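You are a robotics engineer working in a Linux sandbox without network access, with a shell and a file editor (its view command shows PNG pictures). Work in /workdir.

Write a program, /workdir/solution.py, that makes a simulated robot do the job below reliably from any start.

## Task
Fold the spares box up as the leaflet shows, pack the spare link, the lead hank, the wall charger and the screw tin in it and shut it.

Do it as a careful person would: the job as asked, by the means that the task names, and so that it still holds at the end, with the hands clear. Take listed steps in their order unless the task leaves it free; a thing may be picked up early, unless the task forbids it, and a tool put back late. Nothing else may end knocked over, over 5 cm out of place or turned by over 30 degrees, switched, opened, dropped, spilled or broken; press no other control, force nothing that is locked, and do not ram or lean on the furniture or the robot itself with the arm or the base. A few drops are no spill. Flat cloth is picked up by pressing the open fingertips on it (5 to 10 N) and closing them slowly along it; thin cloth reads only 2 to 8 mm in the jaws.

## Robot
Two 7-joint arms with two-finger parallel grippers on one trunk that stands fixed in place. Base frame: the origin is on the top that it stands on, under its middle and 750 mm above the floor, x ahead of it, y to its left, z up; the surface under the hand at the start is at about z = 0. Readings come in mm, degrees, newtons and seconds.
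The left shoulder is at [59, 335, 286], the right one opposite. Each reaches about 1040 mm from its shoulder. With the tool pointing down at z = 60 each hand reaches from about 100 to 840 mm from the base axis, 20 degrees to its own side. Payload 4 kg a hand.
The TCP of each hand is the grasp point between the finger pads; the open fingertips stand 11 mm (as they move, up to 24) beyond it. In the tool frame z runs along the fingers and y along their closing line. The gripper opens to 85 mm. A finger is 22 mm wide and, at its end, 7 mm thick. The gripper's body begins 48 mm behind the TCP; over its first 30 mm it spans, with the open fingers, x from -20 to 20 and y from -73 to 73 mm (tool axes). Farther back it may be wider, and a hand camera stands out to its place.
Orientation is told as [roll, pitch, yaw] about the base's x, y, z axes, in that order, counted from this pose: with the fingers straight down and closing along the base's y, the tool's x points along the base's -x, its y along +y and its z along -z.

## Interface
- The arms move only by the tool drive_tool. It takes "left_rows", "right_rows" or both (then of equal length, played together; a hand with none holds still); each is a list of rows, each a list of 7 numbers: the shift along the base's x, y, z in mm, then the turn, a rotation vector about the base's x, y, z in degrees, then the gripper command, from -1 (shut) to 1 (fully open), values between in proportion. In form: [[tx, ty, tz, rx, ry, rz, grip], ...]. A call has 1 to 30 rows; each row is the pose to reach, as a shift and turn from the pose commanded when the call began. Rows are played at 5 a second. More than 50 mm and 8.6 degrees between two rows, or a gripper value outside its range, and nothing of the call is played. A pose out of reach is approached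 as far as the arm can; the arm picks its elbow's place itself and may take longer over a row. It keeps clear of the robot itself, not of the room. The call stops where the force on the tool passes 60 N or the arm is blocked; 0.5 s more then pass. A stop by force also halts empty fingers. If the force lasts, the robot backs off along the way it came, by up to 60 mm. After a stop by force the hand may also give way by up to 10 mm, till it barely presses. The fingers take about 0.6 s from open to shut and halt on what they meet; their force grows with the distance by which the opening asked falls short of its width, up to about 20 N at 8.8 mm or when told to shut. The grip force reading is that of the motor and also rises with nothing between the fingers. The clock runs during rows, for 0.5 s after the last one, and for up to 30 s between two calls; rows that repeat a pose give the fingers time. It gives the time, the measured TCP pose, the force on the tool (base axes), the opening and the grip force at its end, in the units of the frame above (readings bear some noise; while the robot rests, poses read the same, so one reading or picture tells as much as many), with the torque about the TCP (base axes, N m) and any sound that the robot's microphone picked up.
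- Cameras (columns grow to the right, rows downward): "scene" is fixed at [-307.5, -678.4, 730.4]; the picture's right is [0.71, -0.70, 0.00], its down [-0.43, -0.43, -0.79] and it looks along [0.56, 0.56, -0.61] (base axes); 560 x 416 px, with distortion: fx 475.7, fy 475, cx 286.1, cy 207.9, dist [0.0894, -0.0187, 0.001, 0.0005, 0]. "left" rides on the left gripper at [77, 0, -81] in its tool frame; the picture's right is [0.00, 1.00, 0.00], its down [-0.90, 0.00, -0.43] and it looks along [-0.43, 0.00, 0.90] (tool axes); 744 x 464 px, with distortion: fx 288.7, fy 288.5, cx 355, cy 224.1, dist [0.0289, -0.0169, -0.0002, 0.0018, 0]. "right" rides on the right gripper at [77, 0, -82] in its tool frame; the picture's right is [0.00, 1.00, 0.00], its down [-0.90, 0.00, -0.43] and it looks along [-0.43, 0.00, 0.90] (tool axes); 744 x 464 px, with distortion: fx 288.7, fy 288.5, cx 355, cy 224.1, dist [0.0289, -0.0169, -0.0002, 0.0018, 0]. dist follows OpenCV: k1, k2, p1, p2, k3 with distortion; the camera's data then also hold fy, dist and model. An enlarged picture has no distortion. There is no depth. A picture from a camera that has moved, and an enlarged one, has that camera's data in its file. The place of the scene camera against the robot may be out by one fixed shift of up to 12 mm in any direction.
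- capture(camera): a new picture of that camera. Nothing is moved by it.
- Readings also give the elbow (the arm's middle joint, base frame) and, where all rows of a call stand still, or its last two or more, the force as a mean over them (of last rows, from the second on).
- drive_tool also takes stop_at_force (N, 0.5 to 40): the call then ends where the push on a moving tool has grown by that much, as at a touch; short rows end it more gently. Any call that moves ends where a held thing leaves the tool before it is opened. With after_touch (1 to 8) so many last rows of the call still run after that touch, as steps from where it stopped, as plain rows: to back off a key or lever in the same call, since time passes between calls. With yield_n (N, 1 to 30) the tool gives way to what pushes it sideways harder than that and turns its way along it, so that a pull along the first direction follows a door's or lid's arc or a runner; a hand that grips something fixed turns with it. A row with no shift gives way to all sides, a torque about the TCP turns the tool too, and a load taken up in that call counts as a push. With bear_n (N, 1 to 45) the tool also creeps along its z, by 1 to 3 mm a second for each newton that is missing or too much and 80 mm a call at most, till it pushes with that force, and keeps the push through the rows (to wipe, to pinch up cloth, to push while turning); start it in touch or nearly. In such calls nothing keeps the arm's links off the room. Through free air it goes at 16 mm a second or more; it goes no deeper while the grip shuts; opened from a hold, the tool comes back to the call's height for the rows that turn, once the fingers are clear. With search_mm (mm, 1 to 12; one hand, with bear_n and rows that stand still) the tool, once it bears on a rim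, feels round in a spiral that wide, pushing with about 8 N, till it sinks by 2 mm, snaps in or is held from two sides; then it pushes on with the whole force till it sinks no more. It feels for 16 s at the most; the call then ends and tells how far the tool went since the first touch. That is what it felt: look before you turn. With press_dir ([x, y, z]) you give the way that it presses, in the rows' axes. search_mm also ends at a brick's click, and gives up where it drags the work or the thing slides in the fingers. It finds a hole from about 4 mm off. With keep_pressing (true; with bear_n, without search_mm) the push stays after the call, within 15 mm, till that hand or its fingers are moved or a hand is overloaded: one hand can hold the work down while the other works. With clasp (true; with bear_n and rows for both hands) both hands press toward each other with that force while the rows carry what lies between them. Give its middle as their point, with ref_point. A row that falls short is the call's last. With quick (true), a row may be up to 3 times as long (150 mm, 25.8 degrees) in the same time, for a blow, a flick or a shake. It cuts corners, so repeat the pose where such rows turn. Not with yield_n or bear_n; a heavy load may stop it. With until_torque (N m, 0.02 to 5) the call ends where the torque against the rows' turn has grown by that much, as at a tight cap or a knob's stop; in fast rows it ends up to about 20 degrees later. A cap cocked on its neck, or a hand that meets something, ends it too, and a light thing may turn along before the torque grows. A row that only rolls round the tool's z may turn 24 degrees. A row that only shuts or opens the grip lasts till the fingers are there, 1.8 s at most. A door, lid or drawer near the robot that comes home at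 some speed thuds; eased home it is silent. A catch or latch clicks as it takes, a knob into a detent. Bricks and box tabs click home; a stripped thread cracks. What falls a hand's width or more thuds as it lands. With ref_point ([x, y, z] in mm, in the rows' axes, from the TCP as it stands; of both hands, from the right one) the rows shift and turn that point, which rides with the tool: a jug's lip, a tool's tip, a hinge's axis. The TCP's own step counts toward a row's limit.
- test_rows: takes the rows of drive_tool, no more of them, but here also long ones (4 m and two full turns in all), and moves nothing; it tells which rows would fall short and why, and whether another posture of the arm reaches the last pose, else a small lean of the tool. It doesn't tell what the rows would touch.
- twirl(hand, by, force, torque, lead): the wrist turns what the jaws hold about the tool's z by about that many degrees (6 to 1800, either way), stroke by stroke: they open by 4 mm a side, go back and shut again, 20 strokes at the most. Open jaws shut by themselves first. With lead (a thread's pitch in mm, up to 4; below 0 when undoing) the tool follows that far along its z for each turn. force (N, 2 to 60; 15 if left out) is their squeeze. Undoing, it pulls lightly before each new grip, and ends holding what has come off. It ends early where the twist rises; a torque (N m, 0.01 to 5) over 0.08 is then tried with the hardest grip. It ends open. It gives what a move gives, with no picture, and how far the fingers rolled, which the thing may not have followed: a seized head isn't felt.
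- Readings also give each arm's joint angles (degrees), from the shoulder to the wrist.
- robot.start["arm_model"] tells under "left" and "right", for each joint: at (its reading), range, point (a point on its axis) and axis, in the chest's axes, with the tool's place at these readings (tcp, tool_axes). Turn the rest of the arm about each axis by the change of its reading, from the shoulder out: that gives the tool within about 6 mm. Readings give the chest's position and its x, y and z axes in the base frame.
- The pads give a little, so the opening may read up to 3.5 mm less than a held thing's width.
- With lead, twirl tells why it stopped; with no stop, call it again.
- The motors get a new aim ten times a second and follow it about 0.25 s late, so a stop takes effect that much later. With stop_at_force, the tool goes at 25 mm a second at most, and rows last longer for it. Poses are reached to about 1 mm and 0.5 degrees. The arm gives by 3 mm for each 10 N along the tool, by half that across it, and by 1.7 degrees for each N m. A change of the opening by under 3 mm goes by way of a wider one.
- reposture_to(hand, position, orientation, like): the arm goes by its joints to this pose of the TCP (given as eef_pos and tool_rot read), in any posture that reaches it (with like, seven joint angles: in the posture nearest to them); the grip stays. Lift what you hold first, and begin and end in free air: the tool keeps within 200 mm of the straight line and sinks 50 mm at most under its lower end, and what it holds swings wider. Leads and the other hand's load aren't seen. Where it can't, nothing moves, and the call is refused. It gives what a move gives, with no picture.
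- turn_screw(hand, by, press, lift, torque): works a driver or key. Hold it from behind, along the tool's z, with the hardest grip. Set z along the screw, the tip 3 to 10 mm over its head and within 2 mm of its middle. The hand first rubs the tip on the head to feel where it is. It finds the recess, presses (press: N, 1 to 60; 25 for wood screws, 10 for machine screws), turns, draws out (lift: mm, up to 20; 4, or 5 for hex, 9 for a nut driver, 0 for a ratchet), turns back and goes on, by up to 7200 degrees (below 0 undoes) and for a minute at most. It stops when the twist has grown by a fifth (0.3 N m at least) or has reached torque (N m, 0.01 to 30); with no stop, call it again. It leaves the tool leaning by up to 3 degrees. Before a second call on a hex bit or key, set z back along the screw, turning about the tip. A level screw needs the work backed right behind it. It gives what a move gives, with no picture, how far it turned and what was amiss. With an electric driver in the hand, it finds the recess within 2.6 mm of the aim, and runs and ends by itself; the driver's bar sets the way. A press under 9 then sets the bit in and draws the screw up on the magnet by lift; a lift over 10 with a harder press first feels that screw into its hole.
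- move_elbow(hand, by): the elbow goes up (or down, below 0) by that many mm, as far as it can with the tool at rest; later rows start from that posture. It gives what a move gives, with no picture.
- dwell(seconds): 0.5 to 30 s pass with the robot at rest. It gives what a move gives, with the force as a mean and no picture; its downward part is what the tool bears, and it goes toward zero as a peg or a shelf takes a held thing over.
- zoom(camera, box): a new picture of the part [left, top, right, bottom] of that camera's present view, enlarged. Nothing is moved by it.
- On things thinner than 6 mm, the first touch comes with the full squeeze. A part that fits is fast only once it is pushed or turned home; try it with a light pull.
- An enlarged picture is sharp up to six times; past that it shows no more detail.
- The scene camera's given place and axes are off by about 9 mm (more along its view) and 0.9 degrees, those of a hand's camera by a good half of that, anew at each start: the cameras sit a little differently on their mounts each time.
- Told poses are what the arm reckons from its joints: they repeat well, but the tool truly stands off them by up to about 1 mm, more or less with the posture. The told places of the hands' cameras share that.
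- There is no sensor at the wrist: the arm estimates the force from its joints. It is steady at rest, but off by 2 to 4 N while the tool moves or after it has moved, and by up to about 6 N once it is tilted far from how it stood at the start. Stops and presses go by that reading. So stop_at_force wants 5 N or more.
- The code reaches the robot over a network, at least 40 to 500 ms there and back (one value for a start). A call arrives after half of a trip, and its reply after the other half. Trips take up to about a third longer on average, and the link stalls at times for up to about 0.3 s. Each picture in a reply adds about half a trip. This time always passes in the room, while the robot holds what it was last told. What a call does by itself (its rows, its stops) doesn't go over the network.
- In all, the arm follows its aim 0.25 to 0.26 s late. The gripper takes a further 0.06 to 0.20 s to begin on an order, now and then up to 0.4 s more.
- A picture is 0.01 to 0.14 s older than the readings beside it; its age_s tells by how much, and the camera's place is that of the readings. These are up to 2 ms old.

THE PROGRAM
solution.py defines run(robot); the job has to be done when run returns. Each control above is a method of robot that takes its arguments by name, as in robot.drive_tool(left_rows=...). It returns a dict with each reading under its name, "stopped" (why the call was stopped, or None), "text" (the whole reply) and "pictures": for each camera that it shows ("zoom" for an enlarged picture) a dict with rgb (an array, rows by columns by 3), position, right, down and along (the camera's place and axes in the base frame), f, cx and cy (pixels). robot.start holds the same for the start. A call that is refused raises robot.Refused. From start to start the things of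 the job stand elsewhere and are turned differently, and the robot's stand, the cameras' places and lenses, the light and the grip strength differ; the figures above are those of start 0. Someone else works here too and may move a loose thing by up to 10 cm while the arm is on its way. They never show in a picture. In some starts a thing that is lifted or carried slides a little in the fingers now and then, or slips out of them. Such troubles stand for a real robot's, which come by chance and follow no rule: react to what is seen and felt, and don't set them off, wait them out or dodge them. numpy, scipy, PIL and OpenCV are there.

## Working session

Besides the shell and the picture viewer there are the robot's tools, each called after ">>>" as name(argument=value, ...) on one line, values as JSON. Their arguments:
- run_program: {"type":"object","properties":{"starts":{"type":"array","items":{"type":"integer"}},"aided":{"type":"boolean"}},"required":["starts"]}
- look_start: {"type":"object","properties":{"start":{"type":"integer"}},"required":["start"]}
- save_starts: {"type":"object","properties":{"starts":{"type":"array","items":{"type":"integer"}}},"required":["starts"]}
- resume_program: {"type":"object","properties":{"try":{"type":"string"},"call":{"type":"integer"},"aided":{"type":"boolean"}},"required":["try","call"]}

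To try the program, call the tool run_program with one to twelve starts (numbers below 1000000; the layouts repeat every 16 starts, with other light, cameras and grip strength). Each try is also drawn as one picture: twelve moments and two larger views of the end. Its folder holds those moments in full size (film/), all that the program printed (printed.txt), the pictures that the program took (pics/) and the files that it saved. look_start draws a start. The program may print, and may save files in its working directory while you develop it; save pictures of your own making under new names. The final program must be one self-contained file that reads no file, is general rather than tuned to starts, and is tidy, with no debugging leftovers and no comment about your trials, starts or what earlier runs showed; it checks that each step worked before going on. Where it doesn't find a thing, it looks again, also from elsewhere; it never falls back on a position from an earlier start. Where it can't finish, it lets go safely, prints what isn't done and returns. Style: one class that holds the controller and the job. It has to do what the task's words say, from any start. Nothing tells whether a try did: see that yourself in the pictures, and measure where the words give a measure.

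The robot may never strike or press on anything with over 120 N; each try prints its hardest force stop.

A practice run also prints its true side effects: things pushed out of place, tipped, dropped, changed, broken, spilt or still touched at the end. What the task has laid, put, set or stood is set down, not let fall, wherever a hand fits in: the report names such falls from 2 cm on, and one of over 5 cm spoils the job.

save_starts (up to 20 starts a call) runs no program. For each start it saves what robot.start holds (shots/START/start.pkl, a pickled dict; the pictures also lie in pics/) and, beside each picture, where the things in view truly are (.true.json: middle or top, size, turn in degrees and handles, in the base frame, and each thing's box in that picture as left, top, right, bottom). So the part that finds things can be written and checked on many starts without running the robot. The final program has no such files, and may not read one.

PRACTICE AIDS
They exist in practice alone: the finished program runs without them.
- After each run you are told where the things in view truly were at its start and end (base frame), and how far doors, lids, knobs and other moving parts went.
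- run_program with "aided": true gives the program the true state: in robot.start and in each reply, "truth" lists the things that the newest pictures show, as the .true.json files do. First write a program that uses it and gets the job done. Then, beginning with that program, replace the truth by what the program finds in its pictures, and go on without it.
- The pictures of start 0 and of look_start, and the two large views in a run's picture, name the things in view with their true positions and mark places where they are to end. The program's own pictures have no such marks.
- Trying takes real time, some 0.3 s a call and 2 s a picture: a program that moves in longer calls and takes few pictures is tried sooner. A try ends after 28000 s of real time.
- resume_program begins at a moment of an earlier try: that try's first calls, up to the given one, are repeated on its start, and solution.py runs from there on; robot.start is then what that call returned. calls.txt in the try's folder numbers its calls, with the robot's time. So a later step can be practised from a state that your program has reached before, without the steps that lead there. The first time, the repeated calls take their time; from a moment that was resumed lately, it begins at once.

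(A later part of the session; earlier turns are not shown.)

```bash
cd /workdir; sed -n 861,1290p solution.py
```

```text
        room = self.wall_x - points[:, 0].max()
        if self.leaflet is not None:
            room = min(room, outside(points, self.leaflet, LEAFLET).min())
        return room

    def choices(self, work):
        """Each way to do the work with all its poses, and the holds that stay out of its way."""
        holds = work.holds
        if work.swept is not None:
            card = self.card_balls(holds[:, 2].min() - 17)
            holds = holds[gaps(hand_balls(holds), np.vstack([card, *work.swept])) > -1]
        hold_balls = hand_balls(holds)
        choices = []
        for cost, strokes in work.ways:
            poses = np.vstack(strokes)
            poses = np.vstack([poses, *[changed(poses[k], z=max(z, poses[k, 2])) for k in (0, -1) for z in (90, 170)]])
            poses = poses[np.unique(np.round(poses / 9), axis=0, return_index=True)[1]]
            apart = gaps(hold_balls, hand_balls(poses))
            push = strokes[0][-1][:2] - strokes[0][0][:2]
            lever = np.abs((holds[:, :2] - strokes[0][0][:2]) @ spin(push, 90)) / (np.linalg.norm(push) + 0.1)
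            costs = cost + 0.4 * np.hypot(holds[:, 4], holds[:, 5]) + 0.15 * lever
            keep = apart > 5
            presses = work.presses
            if presses is not None:
                presses = presses[gaps(hand_balls(presses), hand_balls(strokes[-1])) > 5]
            if keep.any() and (presses is None or len(presses)):
                choices.append((costs[keep], strokes, poses, holds[keep], hold_balls[keep], apart[keep], presses))
        return choices

    def cast(self, choices, box, margin):
        """The best (hand, strokes, hold, press) with the box at this pose, or None."""
        best, top = None, -np.inf
        for costs, strokes, poses, holds, hold_balls, apart, presses in choices:
            for hand in HANDS:
                path = placed(hand, poses, box)
                room, press = self.room(hand, path).min(), None
                if presses is not None and room >= margin:
                    pressing = placed(OTHER[hand], presses, box)
                    rooms = np.minimum(self.room(OTHER[hand], pressing), SIGN[hand] * (path[0, 1] - pressing[:, 1]) - 60)
                    awkward = 0.3 * np.abs(presses[:, 5]) + 3 * np.abs(sin(presses[:, 3])) + 0.01 * np.abs(pressing[:, 3])
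                    pick = np.argmax(np.minimum(rooms, 14) - awkward)
                    room, press = min(room, rooms[pick]), presses[pick]
                if room < margin:
                    continue
                held = placed(OTHER[hand], holds, box)
                own_side = (SIGN[hand] * wrists(path)[:, 1]).min() - SIGN[hand] * wrists(held)[:, 1] - 40
                rooms = np.min([self.room(OTHER[hand], held, to_base(hold_balls, box)), apart + 3, own_side], axis=0)
                scores = np.minimum(np.minimum(rooms, room), 14) - costs + 0.15 * min(SIGN[hand] * path[0, 1], 0)
                scores -= 0.01 * (np.abs(held[:, 3]) + abs(path[0, 3]))
                scores[rooms < margin] = -np.inf
                if scores.max() > top:
                    best, top = (hand, strokes, holds[scores.argmax()], press), scores.max()
        return best

    def stage_for(self, cast, wanted):
        """The box pose nearest to the wanted one at which the work can be done."""
        footprint = self.footprint()
        for margin, step in ((6, 10), (3, 5)):
            shifts = np.array(list(itertools.product(range(-100, 101, step), range(-90, 91, step), (0, -8, 8, -16, 16))), float)
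            for shift in shifts[np.argsort(np.linalg.norm(shifts * [1, 1, 3], axis=1), kind='stable')]:
                box = wanted + shift
                if self.box_room(footprint, box) >= margin + 2 and cast(box, margin):
                    return box
        raise Trouble('there is no room to work on the box')

    def set_up(self, work, wanted):
        """Bring the box to where the work can be done and clear the table round it."""
        choices = self.choices(work)

        def cast_at(box, margin):
            rooms = [self.room(hand, placed(hand, np.vstack(strokes), box)).min() for hand, strokes in work.together.items()]
            return min(rooms, default=margin) >= margin and self.cast(choices, box, margin)

        for _ in range(7):
            cast = abs(wrap(self.box[2] - wanted[2])) < 90 and cast_at(self.box, 1)
            if not cast:
                self.move_box(self.stage_for(cast_at, wanted))
            elif not self.clear_table([self.box], hand_balls(placed(cast[0], np.vstack(cast[1]), self.box))):
                return cast
            self.see()
        raise Trouble('the box does not come to rest where it can be worked on')

    def perform(self, work, wanted):
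        """One hand holds the box down while the other makes the strokes."""
        hand, strokes, hold, press = self.set_up(work, wanted)
        holder = OTHER[hand]
        hold = placed(holder, hold, self.box)
        self.travel(holder, changed(hold, z=hold[2] + 100))
        self.check_box(holder)
        self.press(holder, hold, 34)
        self.travel(hand, placed(hand, strokes[0][0], self.box))
        box, anchor = self.box, self.measured(holder)[:2]
        self.expect(work.outcome)
        held = len(strokes) - work.alone
        for stroke in strokes[:held]:
            self.go(hand, placed(hand, stroke, self.box))
            self.box = box + np.append(self.measured(holder)[:2] - anchor, 0)     # it slides with the holder
        if work.alone:
            self.let_go(holder)
        for stroke in strokes[held:]:
            self.go(hand, placed(hand, stroke, self.box))
        if press is not None:
            self.press_tabs(hand, press)
        if work.together:
            self.join_in(holder, work.together)
        self.go_home(hand, holder)

    def expect(self, angles):
        self.loose |= set(angles)
        self.hoped.update(angles)

    def let_go(self, holder):
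        """Take the hand that bears on the front wall off it, and away from the lid."""
        hold = self.aim[holder]
        top = self.measured(holder)[2]
        self.go(holder, [*[changed(hold, z=z) for z in np.linspace(hold[2], top + 2, 4)[1:]],
                         changed(hold, x=hold[0] - 8, z=top + 5), changed(hold, x=hold[0] - 8, z=top + 25)])

    def press(self, hand, pose, force):
        """Come down on what lies under the fingertips at this pose and bear on it."""
        self.go(hand, [changed(pose, z=pose[2] + dz) for dz in (20, 10, 3, -2, -7)])
        self.bear(hand, force)

    def bear(self, hand, force):
        """Make a hand that presses down press with this force."""
        missing = force - self.state[hand + '_wrist_force'][2]
        self.go(hand, [changed(self.aim[hand], z=self.aim[hand][2] - np.clip(missing / STIFFNESS, -3, 9))])

    def move_box(self, goal, sides=SIDES):
        """Pinch a raised side, which squares it, and slide the box; to turn it round, lift it over the things."""
        swing = wrap(goal[2] - self.box[2])
        raised = [SIGN[name] for name in sides if self.angles[name + ' side'] > 55]
        if not raised:
            return self.drag_box(goal)
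        lift = 36 if abs(swing) > 90 else 0
        height = 27 if self.packed else 12
        best, top = None, -np.inf
        for swing in ([swing, swing - 360 * np.sign(swing)] if lift else [swing]):
            boxes = self.box_path(goal, swing)
            for hand, side, u, yaw, lean in itertools.product(HANDS, raised, (35, 0, -30), (0, 180), (0, 10, -10)):
                grip = tip_pose([u, side * SIDE, height], yaw, (lean, 0))
                path = np.array([placed(hand, grip, box) for box in boxes])
                path[:, 3] = path[0, 3] + boxes[:, 2] - boxes[0, 2]
                from_lid = gaps(hand_balls([changed(grip, z=z, opening=36) for z in range(50, 200, 25)]), self.card_balls(66)).min()
                room = min(self.room(hand, [changed(pose, opening=36) for pose in path]).min(), from_lid + 4)
                score = min(room, 20) - 0.4 * abs(lean) - 0.05 * abs(u - 35)
                if room > 0 and score > top:
                    best, top = (hand, grip, side, boxes, path), score
        if best is None:
            raise Trouble('no hand can move the box')
        hand, grip, side, boxes, path = best
        if self.clear_table(boxes[-1:] if lift else boxes):
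            return
        crease = 'left side' if side > 0 else 'right side'
        lean_out = 12 * cos(self.angles[crease])

        def astride(pose, box, opening):
            shift = spin([0, side * (opening / 12 + lean_out / 2)], box[2])
            return changed(pose, x=pose[0] + shift[0], y=pose[1] + shift[1], opening=opening)

        self.make_way(hand, path)
        self.travel(hand, changed(astride(path[0], boxes[0], 36), z=path[0, 2] + 100))
        self.check_box(hand)
        if crease in self.loose:
            self.expect({crease: 84})
        self.go(hand, [astride(path[0], boxes[0], 36)])
        self.go(hand, [astride(path[0], boxes[0], 18), path[0], path[0], path[0]])
        width = self.state[hand + '_gripper_width']
        if not 0.5 < width < 7:
            self.go(hand, [changed(path[0], opening=36)])
            self.go_home(hand)
            raise Trouble('the hand has missed the side of the box')
        path[:, 2] += lift
        end = changed(path[-1], z=path[-1, 2] - lift)
        self.go(hand, [*path, end], 15, carrying=True)
        self.box = np.array(goal, float)
        self.go(hand, [astride(end, goal, 18), astride(end, goal, 36), astride(end, goal, 36)])
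        self.go_home(hand)

    def box_path(self, goal, swing):
        """Box poses on the way to the goal. A long swing is made first, away from the robot's stand."""
        end = self.box[2] + swing
        keys = [self.box, *([(*self.box[:2], end)] if abs(swing) > 90 else []), (*goal[:2], end)]
        return np.vstack([np.linspace(a, b, int(np.abs(np.subtract(b, a)).max() / 6) + 2) for a, b in zip(keys, keys[1:])])

    def drag_box(self, goal):
        """Press both fingertips on the flat blank and slide it."""
        goal = np.array([*goal[:2], self.box[2] + np.clip(wrap(goal[2] - self.box[2]), -10, 10)])
        boxes = self.box_path(goal, goal[2] - self.box[2])
        if self.clear_table(boxes):
            return
        options = [(hand, np.array([placed(hand, tip_pose([u, 0, CARD - 4], yaw, opening=60), box) for box in boxes]))
                   for hand in HANDS for u in (45, 0) for yaw in (0, 180)]
        hand, path = max(options, key=lambda option: min(self.room(*option).min(), 20))
        self.make_way(hand, path)
        self.travel(hand, changed(path[0], z=path[0, 2] + 100))
        self.check_box(hand)
        self.go(hand, [*[changed(path[0], z=path[0, 2] + dz) for dz in (20, 10, 4)], *path])
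        self.box = goal
        self.go_home(hand)

    # ------------------------------------------------------------------ the strokes of each fold

    @staticmethod
    def across(crease, out, camera):
        """A maker of poses whose outer pad (or inner one) is x outside a crease and z above the table."""
        out = np.array(out, float)
        yaw = np.degrees(np.arctan2(out[1], out[0])) + 90 * camera

        def at(x, z, opening=60, lean=4.8, pad=1):
            return tip_pose([*(crease + x * out), z], yaw, lean * out, opening, pad * out)
        return at

    @staticmethod
    def prise(at, width, bite, attempt):
        """Strokes that press a pad on a panel's edge and take it up by friction, half way."""
        low = -2 - attempt
        return [[at(width + 6, z) for z in (9, 3, low, low)] + [at(width + x, low + min(x, 0) / 15) for x in np.linspace(3, -bite, 7)],
                [at((width - bite) * cos(a), (width - 3) * sin(a) + np.interp(a, (0, 20), (low, -0.8)) - bite / 15)
                 for a in (4, 10, 17, 24, 31, 38, 45)]]

    def panel_work(self, creases, out, width, r, most, bite, attempt, spots, outcome):
        """Prise a panel up, get under it and bend it far over, so that it springs back to upright."""
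        ways = []
        for (rank, crease), camera in itertools.product(enumerate(creases), (1, -1)):
            at = self.across(crease, out, camera)

            def over(a):
                push = np.interp(a, (most - 25, most), (0, 7))
                return at(r * cos(a) + 1.5 * sin(a), 1.5 + r * sin(a) - 1.5 * cos(a) - push, 46)

            ways.append((rank, [
                *self.prise(at, width, bite + 2 * attempt, attempt),
                [at(0.8 * width, 0.45 * width), at(width + 4, 8), at(width + 5, 3, 46), at(width + 5, 2, 46)],
                [at(width * cos(a) - 2, max(2, width * sin(a) - 11), 46) for a in range(20, 81, 10)] + [at(1.5, r - 2, 46)],
                [*map(over, np.linspace(100, most - 28, 4)), *[over(most - a) for a in (20, 13, 6, 0, 0, 0)]],
                [*map(over, np.linspace(most - 15, 90, 5)), at(12, r, 46), at(14, r + 22, 46)]]))
        return Work(ways, holds_at(spots), outcome)

    def side_work(self, name, attempt=0):
        side = SIGN[name]
        return self.panel_work([(u, side * SIDE) for u in (45, 20, -20, -45)], (0, side), WALL, 33, 168, 14, attempt,
                               [(u, -side * 50, CARD) for u in (-20, 0, 20)],
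                               {f'{name} side': 82, f'{name} front ear': -37, f'{name} back ear': -37})

    def wing_work(self, name, attempt):
        side = SIGN[name]
        return self.panel_work([(u, side * WING) for u in (176, 160)], (0, side), WING_WIDTH, 21, 102, 15, attempt,
                               [(u, -side * 50, CARD) for u in (165, 185)], {f'{name} lid wing': 46})

    def flap_work(self, attempt):
        return self.panel_work([(END + WALL + LID, v) for v in (30, -30, 50, -50)], (1, 0), FLAP_WIDTH, 22.5, 175, 24, attempt,
                               [(160, v, CARD) for v in (-50, -25, 0, 25, 50)], {'lid flap': 90})

    def ear_work(self, side, end):
        """Sweep an ear round, right up to the side, so that it springs back to square.

        The pad starts low and rises as it goes: else the side tips in and the ear digs into the card."""
        most = 160 if end > 0 else 152
        start = self.angles[ear_name(side, end)] - 16
        keys = np.array([(-62, 25, 41, 8), (-30, 28, 22, 8), (0, 40, 1, 9), (30, 39, -15, 14), (60, 28, -27, 20), (90, 13, -32, 24)])
        ways = []
        for tilt, yaw in itertools.product(((0, 3), (0, -3), (0, -8), (9, -6), (-9, -6), (14, -9), (-14, -9)), (0, 180)):
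            def at(along, out, z, opening):
                return tip_pose([end * (EAR + along), side * (99 + out), z], yaw, (tilt[0], side * tilt[1]), opening, (0, side))

            def pad(a):
                return at(*[np.interp(a, keys[:, 0], keys[:, k]) for k in (1, 2, 3)], 36)

            def shut(a):
                return at(35 * cos(a), 1 - 35 * sin(a), 24, 0)

            ways.append((0.4 * abs(tilt[0]) - 0.5 * tilt[1], [
                [*map(pad, np.linspace(start, 90, 11)), *map(shut, (68, 68, *np.linspace(80, most, 6)))],
                [*map(shut, range(most, 34, -20))]]))
        return Work(ways, holds_at([(u, -side * v, CARD) for u in (0, 25, -25) for v in (45, 62)]), {ear_name(side, end): 86})

    def front_work(self, strokes, places, outcome):
        ways = [(0, strokes(self.across((-END, side * v), (-1, 0), camera)))
                for v, side, camera in itertools.product(places, (1, -1), (1, -1))]
        return Work(ways, holds_at([(u, v, CARD) for u in (0, 18) for v in (0, -25, 25, -55, 55)]), outcome)

    def curl_work(self, attempt):
        """Fold the inner wall flat onto the front wall, so that it springs back to a right angle.

        Pushing along the inner wall as it rises makes its own crease give way, not the wall top's."""
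        def strokes(at):
            return [self.prise(at, FRONT_WIDTH, 16, attempt)[0],
                    [at(x, z, 60, lean) for x, z, lean in ((63.5, 1, 4.5), (63, 3.5, 3), (62.5, 6.5, 0))],
                    [at(x, z, 60, lean) for x, z, lean in ((61.5, 9, -3), (60, 12, -6))],
                    [at(x, z, 60, lean) for x, z, lean in ((58, 15, -9), (55.5, 18, -12))],
                    [at(x, z, 60, lean) for x, z, lean in ((53, 21, -14), (50, 23.5, -14))],
                    [at(x, z, 60, lean) for x, z, lean in ((46, 26, -14), (42, 27, -14))],
                    [at(x, z, 60, lean) for x, z, lean in ((58, 24, -7), (74, 16, 0), (82, 10, 0))],
                    [at(*p, 60, 0) for p in ((72, 10), (66, 13), (61, 18), (56, 24), (51, 27))],
                    [at(*p, 60, 0) for p in ((46, 28), (40, 27), (34, 25))],
                    [at(*p, 60, 0) for p in ((29, 22), (25, 18), (22, 13))],
                    [at(*p, 60, 0) for p in ((20, 9), (19, 6))],
                    [at(*p, 60, 0) for p in ((21, 15), (28, 30), (42, 34), (56, 34))]]
        return self.front_work(strokes, (32, 22, 10), {'front wall': 0, 'wall top': 3, 'inner wall': 80})

    def roll_work(self, attempt):
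        """Raise the front wall, roll the inner wall over the ears and pinch the two together."""
        width = WALL + 6 * cos(self.angles['wall top'])

        def strokes(at):
            return [[at(width + 10, 20, 68), at(width + 10, 5, 68), *self.prise(at, width, 11, attempt)[0][3:]],
                    self.prise(at, width, 11, attempt)[1],
                    [at(x, z, 60, lean) for x, z, lean in ((20, 28, 7), (15, 31, 9), (11, 34, 12), (8, 37, 15), (5, 39, 18),
                                                           (3, 41, 20), (1, 42, 22), (-1, 42.5, 23))],
                    [at(-1, 42.5, opening, 23) for opening in (55, 50, 45, 40, 36, 32, 29, 29, 29)],
                    [at(*p) for p in ((0, 40, 29, 21), (1, 37, 29, 18), (2, 34, 29, 14), (2, 32, 29, 9))],
                    [at(*p) for p in ((2, 30, 29, 4), (2, 27, 29, 0), (2, 24, 29, 0), (2, 21, 29, 0))],
                    [at(*p, 0) for p in ((2, 18, 26), (2, 15, 23), (2, 13, 19), (2, 12, 16))],
                    [at(2, 12, 12, 0), at(1, 12, 8, 0)],
                    [at(-4.5, 12, 0, 0)] * 3]
        presses = [tip_pose([-END, side * v, RIM], yaw, (0, side * lean))
                   for side, v, yaw, lean in itertools.product((1, -1), (50, 70, 80), range(0, 360, 90), (0, 7, 14, -7))]
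        return self.front_work(strokes, (45, 34, 56), TRAY)._replace(presses=np.array(presses))

    def press_tabs(self, hand, press):
        """While one hand pinches the front wall, the other presses on its top till the tabs click."""
        for _ in range(3):
            if self.state[hand + '_gripper_width'] > 13:
                self.go(hand, [self.aim[hand]] * 6)
        if not 4 < self.state[hand + '_gripper_width'] < 22:
            raise Trouble('the inner wall has not rolled over')
        presser = OTHER[hand]
        u, v = from_base(self.measured(hand), self.box)
        press = placed(presser, changed(press, x=u + 2), self.box)
        self.travel(presser, changed(press, z=press[2] + 12))
        self.heard = ''
        self.go(presser, [changed(press, z=press[2] + dz) for dz in (4, 0, -4, -8)])
        pinch = self.aim[hand]
        for force in (42, 48, 51, 51, 51):
            if self.heard.count('click') < 2:
                self.bear(presser, force)
                self.go(hand, [changed(pinch, opening=self.state[hand + '_gripper_width'] + 3)] * 2)
                self.go(hand, [pinch, pinch, changed(pinch, z=pinch[2] - 4)])
        if self.heard.count('click') < 2:
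            raise Trouble('the tabs have not clicked')
        top = placed(hand, tip_pose([u, v, RIM], pinch[3] - self.box[2]), self.box)
        self.go(hand, [changed(pinch, opening=24)] * 2 + [changed(top, z=top[2] + 10, opening=w) for w in (24, 0, 0)])
        self.go(hand, [changed(top, z=top[2] + dz) for dz in (3, -2, -6, -9, -9, 0, 10)])

    @staticmethod
    def on_lid(slope, wall, along=LID, inward=-CARD / 2):
        """A point of the lid, as its distance beyond the back crease and its height."""
        return spin((WALL, 0), wall) + spin((along, inward), slope) + (0, CARD / 2)

    def lift_work(self, attempt):
        """Pinch the flap and swing the lid up, so that the back wall's crease is the first to give way."""
        start, bent = self.angles['back wall'], self.angles['lid']
        ways = []
        for v, camera in itertools.product((30, -30, 55, -55), (1, -1)):
            at = self.across((END, v), (1, 0), camera)

            def held(wall, opening=0, above=0):
                return at(*self.on_lid(wall + bent, wall, LID + 1, 11 + above), opening, max(-wall - bent, -36), 0)

            ways.append((0, [[held(start, 30, 30), held(start, 30), held(start, 14), *[held(start)] * 3],
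                             [held(wall) for wall in np.linspace(start, 68 + 8 * attempt, 16)],
                             [held(wall) for wall in range(62, 25, -6)],
                             [held(26, 20), held(26, 36), held(26, 36, 30)]]))
        return Work(ways, holds_at([(-END + 2, v, RIM) for v in (80, -80, 55, -55)]), {'back wall': 22, 'lid': 2})

    def raise_work(self, _):
        """Push the lifted lid upright from behind; it springs back half way."""
        start, bent = self.angles['back wall'], self.angles['lid']
        ways = []
        for v in (0, 30, -30):
            def at(wall, behind=0):
                x, z = self.on_lid(wall + bent, wall)
                return tip_pose([END + x + FINGER / 2 + behind, v, max(z - 36, 6)], 0)

            ways.append((abs(v) / 4, [[at(start, 14), *map(at, np.linspace(start, 90, 16))], [*map(at, range(82, 41, -8)), at(42, 6)]]))
        return Work(ways, holds_at([(-END + 2, v, RIM) for v in (80, -80, 55, -55)]), {'back wall': 37, 'lid': 2})

    def tuck_work(self):
        """Push the lid up and over, then bring it down with both hands, each with a finger outside a wing.

        The wings spring outward against the sides, and that is what holds the lid down."""
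        bent = self.angles['lid']
        start = self.angles['back wall'] + bent

        def at(side, slope, squeeze=0, behind=0, above=0):
            wall = min(slope - bent, 90)
            x, z = self.on_lid(slope, wall, 87) if slope > 90 else self.on_lid(slope, wall) - (0, np.interp(slope, (30, 90), (50, 36)))
            along, inward = np.array([[cos(slope), 0, sin(slope)], [-sin(slope), 0, cos(slope)]])
            reach = np.interp(slope, (70, 120, 152, 168), (0, 1, 1, 0))
            jaw = reach * (16 * along + (13.5 + 3 * squeeze) * inward) + [0, side * (60 - 19 * squeeze), 0]   # from pad to pad
            opening = 63.5 - 16.5 * squeeze
            tilt = np.interp(slope, (70, 120, 130, 148), (0, 22, 22, 13))
            across = side * jaw / np.linalg.norm(jaw)
            wide = np.cross(across, [-sin(tilt), 0, -cos(tilt)])
            axes = np.column_stack([wide, across, np.cross(wide, across)])
            axes /= np.linalg.norm(axes, axis=0)
            ahead, back = np.array([[edge, -side * opening / 2, tip_length(opening)] for edge in (11, -11)]) @ axes.T
            tcp = [END + x + behind, side * 47, max(z, 4) + above] - ahead - inward * max((back - ahead) @ inward, 0)
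            return np.array([*tcp, *yaw_and_lean(axes), opening])

        ways = [(0, [[at(side, start, behind=12), *[at(side, slope) for slope in np.linspace(start, 130, 22)]]]) for side in (1, -1)]
        together = {hand: [[at(side, 130, behind=6, above=6), at(side, 130)],
                           [at(side, 130, squeeze) for squeeze in (0.2, 0.4, 0.6, 0.8, 1, 1, 1)],
                           [at(side, slope, 1) for slope in range(132, 153, 2)],
                           [at(side, 152, squeeze) for squeeze in (0.8, 0.6, 0.4, 0.2, 0, 0)],
                           [at(side, slope) for slope in (155, 158, 161, 164, 164)],
                           [at(side, 164, above=above) for above in (2, 4, 7, 10, 14, 18, 24, 40)]] for hand, side in SIGN.items()}
        swept = [(END + x, v, z, 0) for slope in range(90, 135, 7) for width in (0, 26) for v in np.linspace(-85, 85, 18)
                 for x, z in [self.on_lid(slope, 90, *spin((width, 0), max(self.angles['lid flap'], 85)) + (LID, 0))]]
        holds = [tip_pose([-END - 1.5, v, RIM], 0, (-6, 0)) for v in (60, -60, 76, -76)]
        return Work(ways, np.array(holds), {**SHUT, 'lid': 72}, [swept], together=together)

    def join_in(self, holder, strokes):
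        """The hand that held the box down goes to the lid, and both make their strokes together."""
        first = placed(holder, strokes[holder][0], self.box)
        self.let_go(holder)
        self.go(holder, [changed(self.aim[holder], z=self.height), changed(first[0], z=self.height), *first])
        for k in range(1, len(strokes[holder])):
            if self.drive({hand: placed(hand, strokes[hand][k], self.box) for hand in HANDS}, stop_at_force=25):
                raise Trouble('the wings have met the sides')

    def close_work(self):
        """Press the lid home. The flap slides down the fingers that hold the front wall, and so gets behind it."""
        start = self.angles['back wall'] + self.angles['lid']
        ways = []
        for v, yaw in itertools.product((50, -50, 30, -30), (0, 180)):
            def at(slope, above=0, wall=90):
                x, z = self.on_lid(slope, wall, 74)
                return tip_pose([END + x - FINGER / 2, v, z + above], yaw)
```

```bash
cd /workdir; sed -n 1291,1680p solution.py
```

```text
            ways.append((0.05 * (50 - abs(v)), [
                [at(min(start, 170), 14), *map(at, np.linspace(min(start, 170), 173, 9))],
                [*map(at, (175, 177, 179)), *[at(180, -push, 93) for push in (1, 2.5, 2.5, 2.5)]],
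                [at(180, above, 93) for above in (-1, 1, 3, 6, 20)]]))
        holds = [tip_pose([-END, v, RIM], 0) for v in (60, -60, 72, -72)]
        return Work(ways, np.array(holds), SHUT, None, alone=2)

    # ------------------------------------------------------------------ carrying the things

    def way_out(self, name, others):
        """The least shift along the table that takes a thing clear of the robot, the wall and the leaflet."""
        shifts = np.array([[(*spin((far, 0), a), 0, 0) for a in range(0, 360, 20)] for far in range(0, 90, 6)])
        bodies = thing_balls(name, self.things[name]) + shifts[:, :, None]
        apart = gaps(bodies, others)
        rooms = np.where(apart >= min(apart[0, 0], 0), self.free_room(bodies), -np.inf)
        far = np.minimum(rooms.max(1), 12).argmax()
        return shifts[far, rooms[far].argmax(), :2]

    def plan_carry(self, name, goals):
        """The best (hand, poses, width) to take a thing to one of the goals (x, y, angle, z), or None."""
        length, width, height = THINGS[name][0]
        start = self.things[name]
        others = [self.box_balls(20), *[thing_balls(other, pose) for other, pose in self.things.items() if other != name]]
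        near, tall = [*others, self.box_balls(0)], self.box_balls(CARRY_Z - 2)
        out = self.way_out(name, np.vstack(near))
        if length == width:
            grips = [(0, a, width) for a in range(0, 360, 30)]
        elif length < 60:
            grips = [(0, a, length if a % 180 else width) for a in range(0, 360, 90)]
        else:
            grips = [(u, a, width) for a in (0, 180) for u in (0, 14, -14, 28, -28)]
        leans = itertools.product((0, 10, 20, 27, 34, 41, 48, 55, -10, -20, -27, -34, -41, -48, -55), (0, 7, 14, 21, -7, -14, -21))
        options = []
        for hand, (u, a, span), lean in itertools.product(HANDS, grips, leans):
            rise = span / 2 * abs(sin(lean[1]))     # of the upper fingertip over the middle
            z = max(height / 4, 4 + rise) + 0.1 * abs(lean[0])
            if z + rise > height - 5:
                continue
            grip = tip_pose([u, 0, z], a, spin(lean, a), span)
            take = placed(hand, grip, start)
            way_in = [changed(take, opening=span + 16, z=z) for z in (take[2], TRAVEL_Z)]
            body = hand_balls(way_in[0])[0]
            room = min(self.room(hand, way_in).min(), (body[:, 2] - body[:, 3])[body[:, 3] > 12].min())
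            room = min(room, self.clearance(hand, way_in, near)) if room > -4 else room
            cost = 0.3 * abs(lean[0]) + 0.7 * abs(lean[1]) + 0.3 * abs(u) + 0.01 * np.linalg.norm(self.home(hand)[:2] - take[:2])
            cost += 0.3 * (span - width) + 12 * sum(hand == other and np.abs(take - pose)[3:6].max() < 13 for other, pose in self.shunned)
            if room > -4:
                options.append((2 * min(room, 12) - cost, cost, room, hand, grip, take, span, a))
        best, top = None, -np.inf
        for bound, cost, room, hand, grip, take, span, a in sorted(options, key=lambda option: -option[0]):
            if bound <= top:
                break
            room = min(room, *[from_pole(hand, changed(take, z=z)) - 12 for z in (take[2], TRAVEL_Z)])
            in_hand = from_base(start, take[[0, 1, 3]])
            for goal, flip in itertools.product(goals if room > -4 else (), (0, 180)):
                if bound <= top:
                    break
                end = np.array([*goal[:2], goal[2] + flip - (a if length == width else 0)])
                put = placed(hand, grip, end) + [0, 0, goal[3] - 1, 0, 0, 0, 0]
                drawn = take + [*out, 3, 0, 0, 0, 0]
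                up, over = (changed(pose, z=take[2] + CARRY_Z) for pose in (drawn, put))
                beside = to_base([from_base(put, self.box)[0], np.sign(from_base(take, self.box)[1]) * 165], self.box)
                ways = [[up, over]] + [[up, changed(pose, x=beside[0], y=beside[1]), over] for pose in (over, up)]
                for way in ways:
                    path = in_steps(up, way, 25)
                    for pose in path:       # the lean turns with the hand, so that the thing stays level
                        pose[4:6] = spin(take[4:6], pose[3] - take[3])
                    load = np.vstack([thing_balls(name, (*to_base(in_hand, pose[[0, 1, 3]]), start[2] + pose[3] - take[3]), CARRY_Z)
                                      for pose in path])
                    least = min(room, self.clearance(hand, [*path, put], [tall]), gaps(load, tall),
                                self.clearance(hand, [changed(put, opening=span + 10)], others) + 6,
                                self.free_room(load))
                    score = 2 * min(least, 12) - cost - 0.01 * abs(put[3] - take[3]) - 0.5 * (len(way) - 2)
                    if least > -4 and score > top:
                        best, top = (hand, np.array([take, drawn, *path, put]), span), score
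        return best

    def carry(self, name, goals):
        """Take a thing and set it down at one of the goals, or else where it can be taken anew."""
        if name not in self.things:
            raise Trouble(f'the {name} is not to be seen')
        for _ in range(4):
            plan = self.plan_carry(name, goals) or self.plan_carry(name, self.free_spots(name, [self.box]))
            if plan is None:
                raise Trouble(f'no hand can carry the {name}')
            hand, path, span = plan
            self.shunned.append((hand, path[0].copy()))
            self.make_way(hand, path)
            self.travel(hand, changed(path[0], z=120, opening=span + 16))
            pose, clear = seek_thing([self.view(hand)], name, self.things[name][:2], (110, 110))
            shift = np.linalg.norm(pose[:2] - self.things[name][:2])
            if clear < (FAINT if shift < 25 else 1):
                raise Trouble(f'the {name} is no longer where it was seen')
            if shift < 3.5 and abs(wrap(pose[2] - self.things[name][2], 180)) < 5:
                break
            self.shunned.pop()
            self.things[name] = pose
        else:
            raise Trouble(f'the {name} does not stay where it was seen')
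        take = changed(path[0], opening=span + 16)
        self.go(hand, [changed(take, z=take[2] + 26)])
        if self.go(hand, [take], stop_at_force=15):
            raise Trouble(f'a finger has met something beside the {name}')
        path[:, 6] = 0
        self.go(hand, [path[0]] * 4)
        held = self.state[hand + '_gripper_width']
        if not 0.6 * span < held < span + 6:
            self.go(hand, [take] * 3)
            raise Trouble(f'the hand has missed the {name}')
        self.load = hand
        self.go(hand, path[1:-1], 25, carrying=True)
        if abs(self.state[hand + '_gripper_width'] - held) > 6:
            raise Slipped(f'the {name} has slipped')
        self.go(hand, [changed(path[-1], z=path[-1, 2] + 24)], carrying=True)
        self.set_down(hand, path[-1, 2])
        self.shunned = []
        self.go_home(hand)

    def set_down(self, hand, z):
        """Lower what the hand holds until it stands, then let go of it."""
        self.go(hand, [changed(self.aim[hand], z=z)], carrying=True, stop_at_force=10)
        self.load = None
        self.go(hand, [changed(self.aim[hand], opening=min(self.state[hand + '_gripper_width'] + 11, 85))] * 3)

    def card_zone(self, boxes):
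        """Balls along the outline of the card at these poses, as high as the things' middles."""
        points = np.vstack([to_base(self.footprint(), box) for box in boxes])
        return np.column_stack([points, np.full((len(points), 2), (10, 0))])

    def free_spots(self, name, boxes):
        """Places on the table for a thing, nearest first, that leave room for the box at these poses."""
        taken = np.vstack([self.card_zone([*boxes, self.box]), *[thing_balls(*item) for item in self.things.items()]])
        spots = []
        for spot in itertools.product(range(150, int(self.edge_x) - 70, 25), range(-300, 301, 15), (0, 90), [0]):
            body = thing_balls(name, spot)
            if gaps(body, taken) > 35 and np.abs(body[:, 1] - boxes[-1][1]).min() > 200 and self.box_room(body[:, :2], np.zeros(3)) > 60:
                spots.append(spot)
        return sorted(spots, key=lambda spot: np.linalg.norm(self.things[name][:2] - spot[:2]))[:16]

    def clear_table(self, boxes, balls=None):
        """Lay aside what the box would meet at these poses, or the fingers. True if there was any."""
        now, then = (self.card_zone(poses) for poses in ([self.box], boxes))
        for name, pose in self.things.items():
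            body = thing_balls(name, pose)
            in_the_way = gaps(body, then) < min(3, gaps(body, now) - 1) or (balls is not None and gaps(body, balls) < 0)
            if in_the_way and name not in self.packed + self.doubtful and self.plan_carry(name, spots := self.free_spots(name, boxes)):
                self.carry(name, spots)
                return True
        return False

    # ------------------------------------------------------------------ looking

    def to_view(self, hand, picture):
        if hand not in self.balances:
            self.balances[hand] = colour_balance(hand, picture)
        at_home = np.abs(self.aim[hand] - self.home(hand)).max() < 2
        return remounted(make_view(hand, picture, self.balances[hand]), self.mounts[hand] + at_home * self.home_errors[hand])

    def view(self, hand):
        return self.to_view(hand, self.robot.capture(camera=hand)['pictures'][hand])

    def views_from(self, place):
        for hand in HANDS:
            self.travel(hand, self.home(hand, place))
        return [self.view(hand) for hand in HANDS]

    def box_view(self, view):
        """A view enlarged round the box."""
        raised_lid = [(END, side * SIDE, WALL + LID) for side in (1, -1) if 'lid' in self.loose]
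        pixels = project(view, to_base(np.vstack([*panels(self.angles), *panels({**self.angles, **self.hoped}), *raised_lid]), self.box))
        part = np.clip([pixels.min(0) - 20, pixels.max(0) + 20], 0, view.white.shape[::-1])
        return self.to_view(view.hand, self.robot.zoom(camera=view.hand, box=part.astype(int).ravel().tolist())['pictures']['zoom'])

    def survey(self):
        """Find the blank, the end of the table and the leaflet, and learn how the cameras sit."""
        farthest = max(self.aim[hand][0] for hand in HANDS)
        for hand in HANDS:
            self.go(hand, [changed(self.aim[hand], z=max(self.aim[hand][2], HOME[2]))])
        self.go_home()
        views = []
        for place in LOOKOUTS:
            views += self.views_from(place)
            box, _, errors = fit_card(views, seek_box(views, self.angles, range(-180, 180, 4)), self.angles, (16, 12, 8, 5, 3), shift=5)
            if len(views) > 2 and card_score([remounted(view, errors[view.hand]) for view in views], box, self.angles).mean() > 0.4:
                break
        else:
            raise Trouble('the flat blank is not to be seen')
        self.box = box
        self.see_room(views, farthest)
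        self.calibrate()
        self.see_room([remounted(view, self.mounts[view.hand]) for view in views], farthest)

    def see_room(self, views, farthest):
        """A wall stands at the table's end, unless a hand has been beyond it."""
        self.edge_x = seek_edge(views[:2], self.box)
        self.wall_x = self.edge_x + 14 if self.edge_x > farthest else np.inf
        self.leaflet = seek_leaflet(views, self.box, self.edge_x)

    def calibrate(self):
        """Close views of the blank from three sides tell its pose and the errors of the cameras' mounts.
        What is left of the errors at the waiting places is told by a view of it from there."""
        views = []
        for hand, yaw in itertools.product(HANDS, (0, 120, 240)):
            poses = np.array([(x, self.box[1] + y, 190, SIGN[hand] * yaw, 0, 0, 0) for y in (0, 30, -30, 60, -60) for x in (200, 230, 170)])
            rooms = np.minimum(self.room(hand, poses), 20)
            if rooms.max() > 5:
                self.make_way(hand, [poses[rooms.argmax()]])
                self.travel(hand, poses[rooms.argmax()])
                views.append(self.view(hand))
        self.box, _, self.mounts = fit_card(views, self.box, self.angles, (24, 16, 12, 8, 8, 5, 5, 3, 3), shift=5)
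        self.go_home()
        views = [self.box_view(view) for view in self.views_from(HOME)]
        self.home_errors = fit_card(views, self.box, self.angles, (12, 8, 5, 3, 3), slip=0, shift=3)[2]

    def see(self):
        """Look at the box and at the things that are not packed, unless nothing has moved since the last look."""
        self.go_home()
        if self.state is not self.seen:
            views = self.views_from(HOME)
            self.see_box(views)
            self.see_things(views)
            self.go_home()
            self.seen = self.state

    def see_box(self, views):
        """Seek the box where it was, then all over the table, then from elsewhere."""
        box, angles, fit = read_box([self.box_view(view) for view in views], self.box, self.angles, self.hoped, self.loose)
        for place in LOOKOUTS:
            if fit < 0.45:
                views = self.views_from(place)
                rough = seek_box(views, self.angles, self.box[2] + np.arange(-180, 180, 4))
                other = read_box(views, rough, self.angles, self.hoped, self.loose)
                box, angles, fit = other if other[2] > fit + 0.1 else (box, angles, fit)
        if fit < 0.25:
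            raise Trouble('the box is not to be seen')
        self.box, self.angles, self.hoped = box, angles, {}

    def see_things(self, views):
        """Seek the things that are not packed; those that do not show clearly are sought from elsewhere."""
        self.things = {name: self.things[name] for name in self.packed}
        best = {name: FAINT for name in THINGS if name not in self.packed}
        for place in LOOKOUTS:
            missing = [name for name in best if best[name] < 1]
            views = self.views_from(place) if missing and place is not HOME else views
            for name in missing:
                pose, clear = seek_thing(views, name, *WORK_AREA)
                if clear > best[name]:
                    self.things[name], best[name] = pose, clear
        self.doubtful = [name for name in best if best[name] < 1]

    def check_box(self, hand):
        """With a hand over the box, make sure that it still lies where it was seen."""
        if card_score([self.view(hand)], self.box, self.angles, reach=12).mean() < 0.22:
            raise Trouble('the box has moved')

    # ------------------------------------------------------------------ the job

    def back_off(self):
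        """After trouble: put down what is held, free the fingers and take both hands away."""
        widths = {hand: self.state[hand + '_gripper_width'] for hand in HANDS}
        if self.load and widths[self.load] > 1:
            try:
                self.set_down(self.load, 10)
            except Slipped:
                pass
        for hand in sorted(HANDS, key=widths.get, reverse=True):    # a hand that holds the box down leaves last
            if self.aim[hand][2] < self.height + 40 and widths[hand] > 1:
                on_card = not self.load and self.box is not None and outside(self.aim[hand], self.box, (400, 2 * SIDE + 40)) < 0
                self.go(hand, [changed(self.measured(hand), opening=min(widths[hand] + (36 if on_card else 11), 85))] * 4)
            if self.aim[hand][2] < self.height + 40:
                self.go(hand, [changed(self.aim[hand], z=max(self.aim[hand][2] + 30, self.height))])
        self.load = None
        self.go_home()

    def until(self, what, done, act, tries=5):
        """Look, and act until the look shows that the step is done."""
        troubled = False
        for attempt in range(tries + 1):
            try:
                if troubled:
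                    self.back_off()
                troubled = False
                self.see()
                if done():
                    return
                if attempt < tries:
                    act(attempt)
            except Trouble as trouble:
                print(f'While trying to {what}: {trouble}.')
                troubled = True
        raise Trouble(f'could not {what}')

    def stage(self, x, facing=0):
        """The box pose to start from when a place for some work is sought."""
        y = 35.0
        if self.leaflet is not None and self.leaflet[0] > 0:
            near = np.abs(self.leaflet[1]) - LEAFLET[1] / 2
            y = -np.sign(self.leaflet[1]) * max(y, 180 - near)
        return np.array([min(x, self.wall_x - 274), y, facing], float)

    def fold(self, name, least, work, wanted):
        """Work on a crease until it stays bent by an angle."""
        def act(attempt):
            for side in SIDES if name == 'front wall' else ():      # the sides must stand square for the roll
                self.move_box(self.box, [side])
                self.see()
            self.perform(work(attempt), wanted)

        def bend():
            """The crease next to it counts too, as far as it moves the same edge."""
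            beside = {'inner wall': self.angles['wall top'], 'back wall': self.angles['lid'] * LID / (WALL + LID)}
            return self.angles[name] + beside.get(name, 0)

        self.until(f'fold the {name}', lambda: bend() >= least, act)

    def fold_tray(self):
        self.see()
        wanted = self.stage(222, 0 if abs(wrap(self.box[2])) < 90 else 180)
        order = sorted(SIDES, key=lambda name: not self.cast(self.choices(self.side_work(name)), self.box, 2))
        for name in order:
            self.fold(f'{name} side', 74, lambda attempt: self.side_work(name, attempt), wanted)
        for name in order[::-1]:
            self.fold(f'{name} back ear', 80, lambda _: self.ear_work(SIGN[name], 1), wanted)
            self.fold(f'{name} front ear', 55, lambda _: self.ear_work(SIGN[name], -1), wanted)
        self.fold('inner wall', 55, self.curl_work, wanted)
        self.fold('front wall', 84, self.roll_work, wanted)
        self.angles.update(TRAY)
        self.loose.clear()

    def fold_lid(self):
        wanted = self.stage(min(160, self.edge_x - 208))
        for name in SIDES:
            self.fold(f'{name} lid wing', 35, lambda attempt: self.wing_work(name, attempt), wanted)
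        self.fold('lid flap', 60, self.flap_work, wanted)

    def pack(self):
        for name in THINGS:
            self.until(f'pack the {name}', lambda: name in self.things and self.fits(name, self.things[name], 0),
                       lambda _: self.carry(name, self.places_in_box(name)), 8)
            self.packed.append(name)

    def fits(self, name, pose, margin):
        """Whether a thing at this pose lies in the tray, clear of its walls and of what is packed."""
        balls = thing_balls(name, pose)
        inside = (np.abs(from_base(balls, self.box) - (2, 0)) + balls[:, 3:] < (END - 2 - margin, SIDE - margin)).all()
        return inside and all(gaps(balls, thing_balls(other, self.things[other])) > margin - 8 for other in self.packed)

    def places_in_box(self, name):
        """A thing's own place in the box or, if something has come to lie there, the nearest free ones."""
        own = THINGS[name][1]
        places = sorted(itertools.product(range(-34, 40, 8), range(-70, 71, 10), (0, 90)), key=lambda place: np.hypot(*np.subtract(place, own)[:2]))
        goals = [(*to_base(place[:2], self.box), self.box[2] + place[2], CARD) for place in (own, *places)]
        return goals[:1] if self.fits(name, goals[0], 4) else [goal for goal in goals if self.fits(name, goal, 9)][:12]

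    def shut(self):
        def slope():
            return self.angles['back wall'] + self.angles['lid']

        def act(_):
            if slope() > 140:
                self.perform(self.close_work(), self.stage(215))
                self.state = self.robot.dwell(seconds=8)      # a lid that will not stay down rises meanwhile
            else:
                self.perform(self.tuck_work(), self.stage(215))

        self.fold('back wall', 12, self.lift_work, self.stage(175))
        self.height = TRAVEL_Z + 65
        self.fold('back wall', 29, self.raise_work, self.stage(165))
        self.until('shut the lid', lambda: self.angles['back wall'] > 83 and slope() > 176, act, 8)

    def do(self):
        """Do the whole job, or let go and tell what is left."""
        steps = [('find the box', self.survey), ('fold the tray', self.fold_tray), ("fold the lid's wings and flap", self.fold_lid),
                 ('pack the things', self.pack), ('shut the box', self.shut)]
        try:
            while steps:
                steps[0][1]()
                steps.pop(0)
            print('The box is folded, packed and shut.')
        except Trouble as trouble:
            print(f'Giving up: {trouble}. Not done: {", ".join(step for step, _ in steps)}.')
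            with contextlib.suppress(Trouble):
                self.back_off()


def run(robot):
    BoxJob(robot).do()
```

```bash
cd /workdir; sed -n 470,512p runs/094_start132/calls.txt | tr '\n' ';'; echo; ls runs/094_start132/pics | grep -v json | tail -75 | tr '\n' ' '; echo; cat dev/seq.py; ls dev/*.png | head -50; ls pics | head
```

```text
470 1133.9 s zoom;471 1134.2 s zoom;472 1138.0 s reposture_to;473 1139.1 s drive_tool;474 1139.4 s capture;475 1141.6 s drive_tool;476 1142.5 s drive_tool;477 1145.2 s reposture_to;478 1147.5 s drive_tool;479 1152.2 s drive_tool;480 1153.5 s drive_tool;481 1155.0 s drive_tool;482 1156.7 s drive_tool;483 1158.0 s drive_tool;484 1159.7 s drive_tool;485 1163.3 s reposture_to;486 1166.1 s reposture_to;487 1168.0 s drive_tool;488 1168.2 s capture;489 1168.5 s capture;490 1168.9 s zoom;491 1169.2 s zoom;492 1174.8 s reposture_to;493 1175.9 s drive_tool;494 1176.2 s capture;495 1178.4 s drive_tool;496 1179.3 s drive_tool;497 1181.8 s reposture_to;498 1184.0 s drive_tool;499 1188.7 s drive_tool;500 1190.0 s drive_tool;501 1191.7 s drive_tool;502 1195.1 s drive_tool;503 1197.2 s drive_tool;504 1200.2 s drive_tool;505 1202.1 s drive_tool;506 1203.8 s drive_tool;507 1206.5 s drive_tool;508 1208.9 s drive_tool;509 1211.8 s reposture_to;510 1214.0 s drive_tool;511 1216.3 s reposture_to;512 1216.5 s capture;
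266_right.png 303_left.png 304_right.png 305_zoom.png 306_zoom.png 310_right.png 326_left.png 327_right.png 328_zoom.png 329_zoom.png 332_left.png 349_left.png 350_right.png 351_zoom.png 352_zoom.png 356_left.png 364_left.png 365_right.png 366_zoom.png 367_zoom.png 372_right.png 389_left.png 390_right.png 391_zoom.png 392_zoom.png 397_right.png 408_left.png 409_right.png 410_zoom.png 411_zoom.png 416_right.png 427_left.png 428_right.png 429_zoom.png 430_zoom.png 435_left.png 447_left.png 448_right.png 449_zoom.png 450_zoom.png 454_left.png 466_left.png 467_right.png 468_zoom.png 469_zoom.png 471_right.png 485_left.png 486_right.png 487_zoom.png 488_zoom.png 491_right.png 503_left.png 504_right.png 505_zoom.png 506_zoom.png 510_left.png 518_left.png 519_right.png 520_zoom.png 521_zoom.png 524_left.png 539_left.png 540_right.png 541_zoom.png 542_zoom.png 545_left.png 564_left.png 565_right.png 566_zoom.png 567_zoom.png 570_left.png 584_left.png 585_right.png 586_zoom.png 587_zoom.png 
import glob,sys
from PIL import Image, ImageDraw
W,H,N=190,140,8
rows=[]
for a in sys.argv[1:]:
    d,lo,hi=a.split(':'); d='/workdir/runs/'+d
    z=sorted(glob.glob(d+'/pics/*_zoom.png'),key=lambda f:int(f.split('/')[-1].split('_')[0]))[3::2][int(lo):int(hi)]
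    rows+=[z[k:k+N] for k in range(0,len(z),N)]
im=Image.new('RGB',(W*N,H*len(rows)))
for r,z in enumerate(rows):
    for k,f in enumerate(z):
        a=Image.open(f); a.thumbnail((W,H)); im.paste(a,(k*W,r*H)); ImageDraw.Draw(im).text((k*W+3,r*H+3),f.split('/')[-3][9:]+' '+f.split('/')[-1][:3],fill=(255,0,0))
im.save('/workdir/dev/seq.png')
dev/ends.png
dev/m.png
dev/m72.png
dev/m74.png
dev/m74b.png
dev/miss.png
dev/o110.png
dev/seq.png
dev/z110.png
```

```bash
cd /workdir; python3 - <<'E'
from PIL import Image, ImageDraw
d='runs/094_start132/pics/'
fs=['520_zoom','521_zoom','524_left','541_zoom','542_zoom','545_left','566_zoom','567_zoom','570_left']
W,H=500,330
im=Image.new('RGB',(W*3,H*3))
for k,f in enumerate(fs):
    a=Image.open(d+f+'.png'); a.thumbnail((W,H)); im.paste(a,((k%3)*W,(k//3)*H)); ImageDraw.Draw(im).text(((k%3)*W+3,(k//3)*H+3),f,fill=(255,0,0))
im.save('dev/m132.png')
E
sed -n 440,470p runs/094_start132/calls.txt | tr '\n' ';'
```

```text
440 1070.5 s reposture_to;441 1071.5 s drive_tool;442 1071.8 s capture;443 1074.0 s drive_tool;444 1074.9 s drive_tool;445 1077.3 s reposture_to;446 1079.1 s drive_tool;447 1083.2 s drive_tool;448 1085.3 s drive_tool;449 1086.8 s drive_tool;450 1089.2 s reposture_to;451 1090.9 s drive_tool;452 1105.6 s reposture_to;453 1105.8 s capture;454 1106.1 s capture;455 1106.4 s zoom;456 1106.8 s zoom;457 1110.8 s reposture_to;458 1114.7 s reposture_to;459 1116.4 s drive_tool;460 1116.7 s capture;461 1118.1 s drive_tool;462 1119.6 s drive_tool;463 1122.5 s drive_tool;464 1124.3 s drive_tool;465 1126.8 s drive_tool;466 1130.3 s reposture_to;467 1133.0 s reposture_to;468 1133.2 s capture;469 1133.6 s capture;470 1133.9 s zoom;
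```

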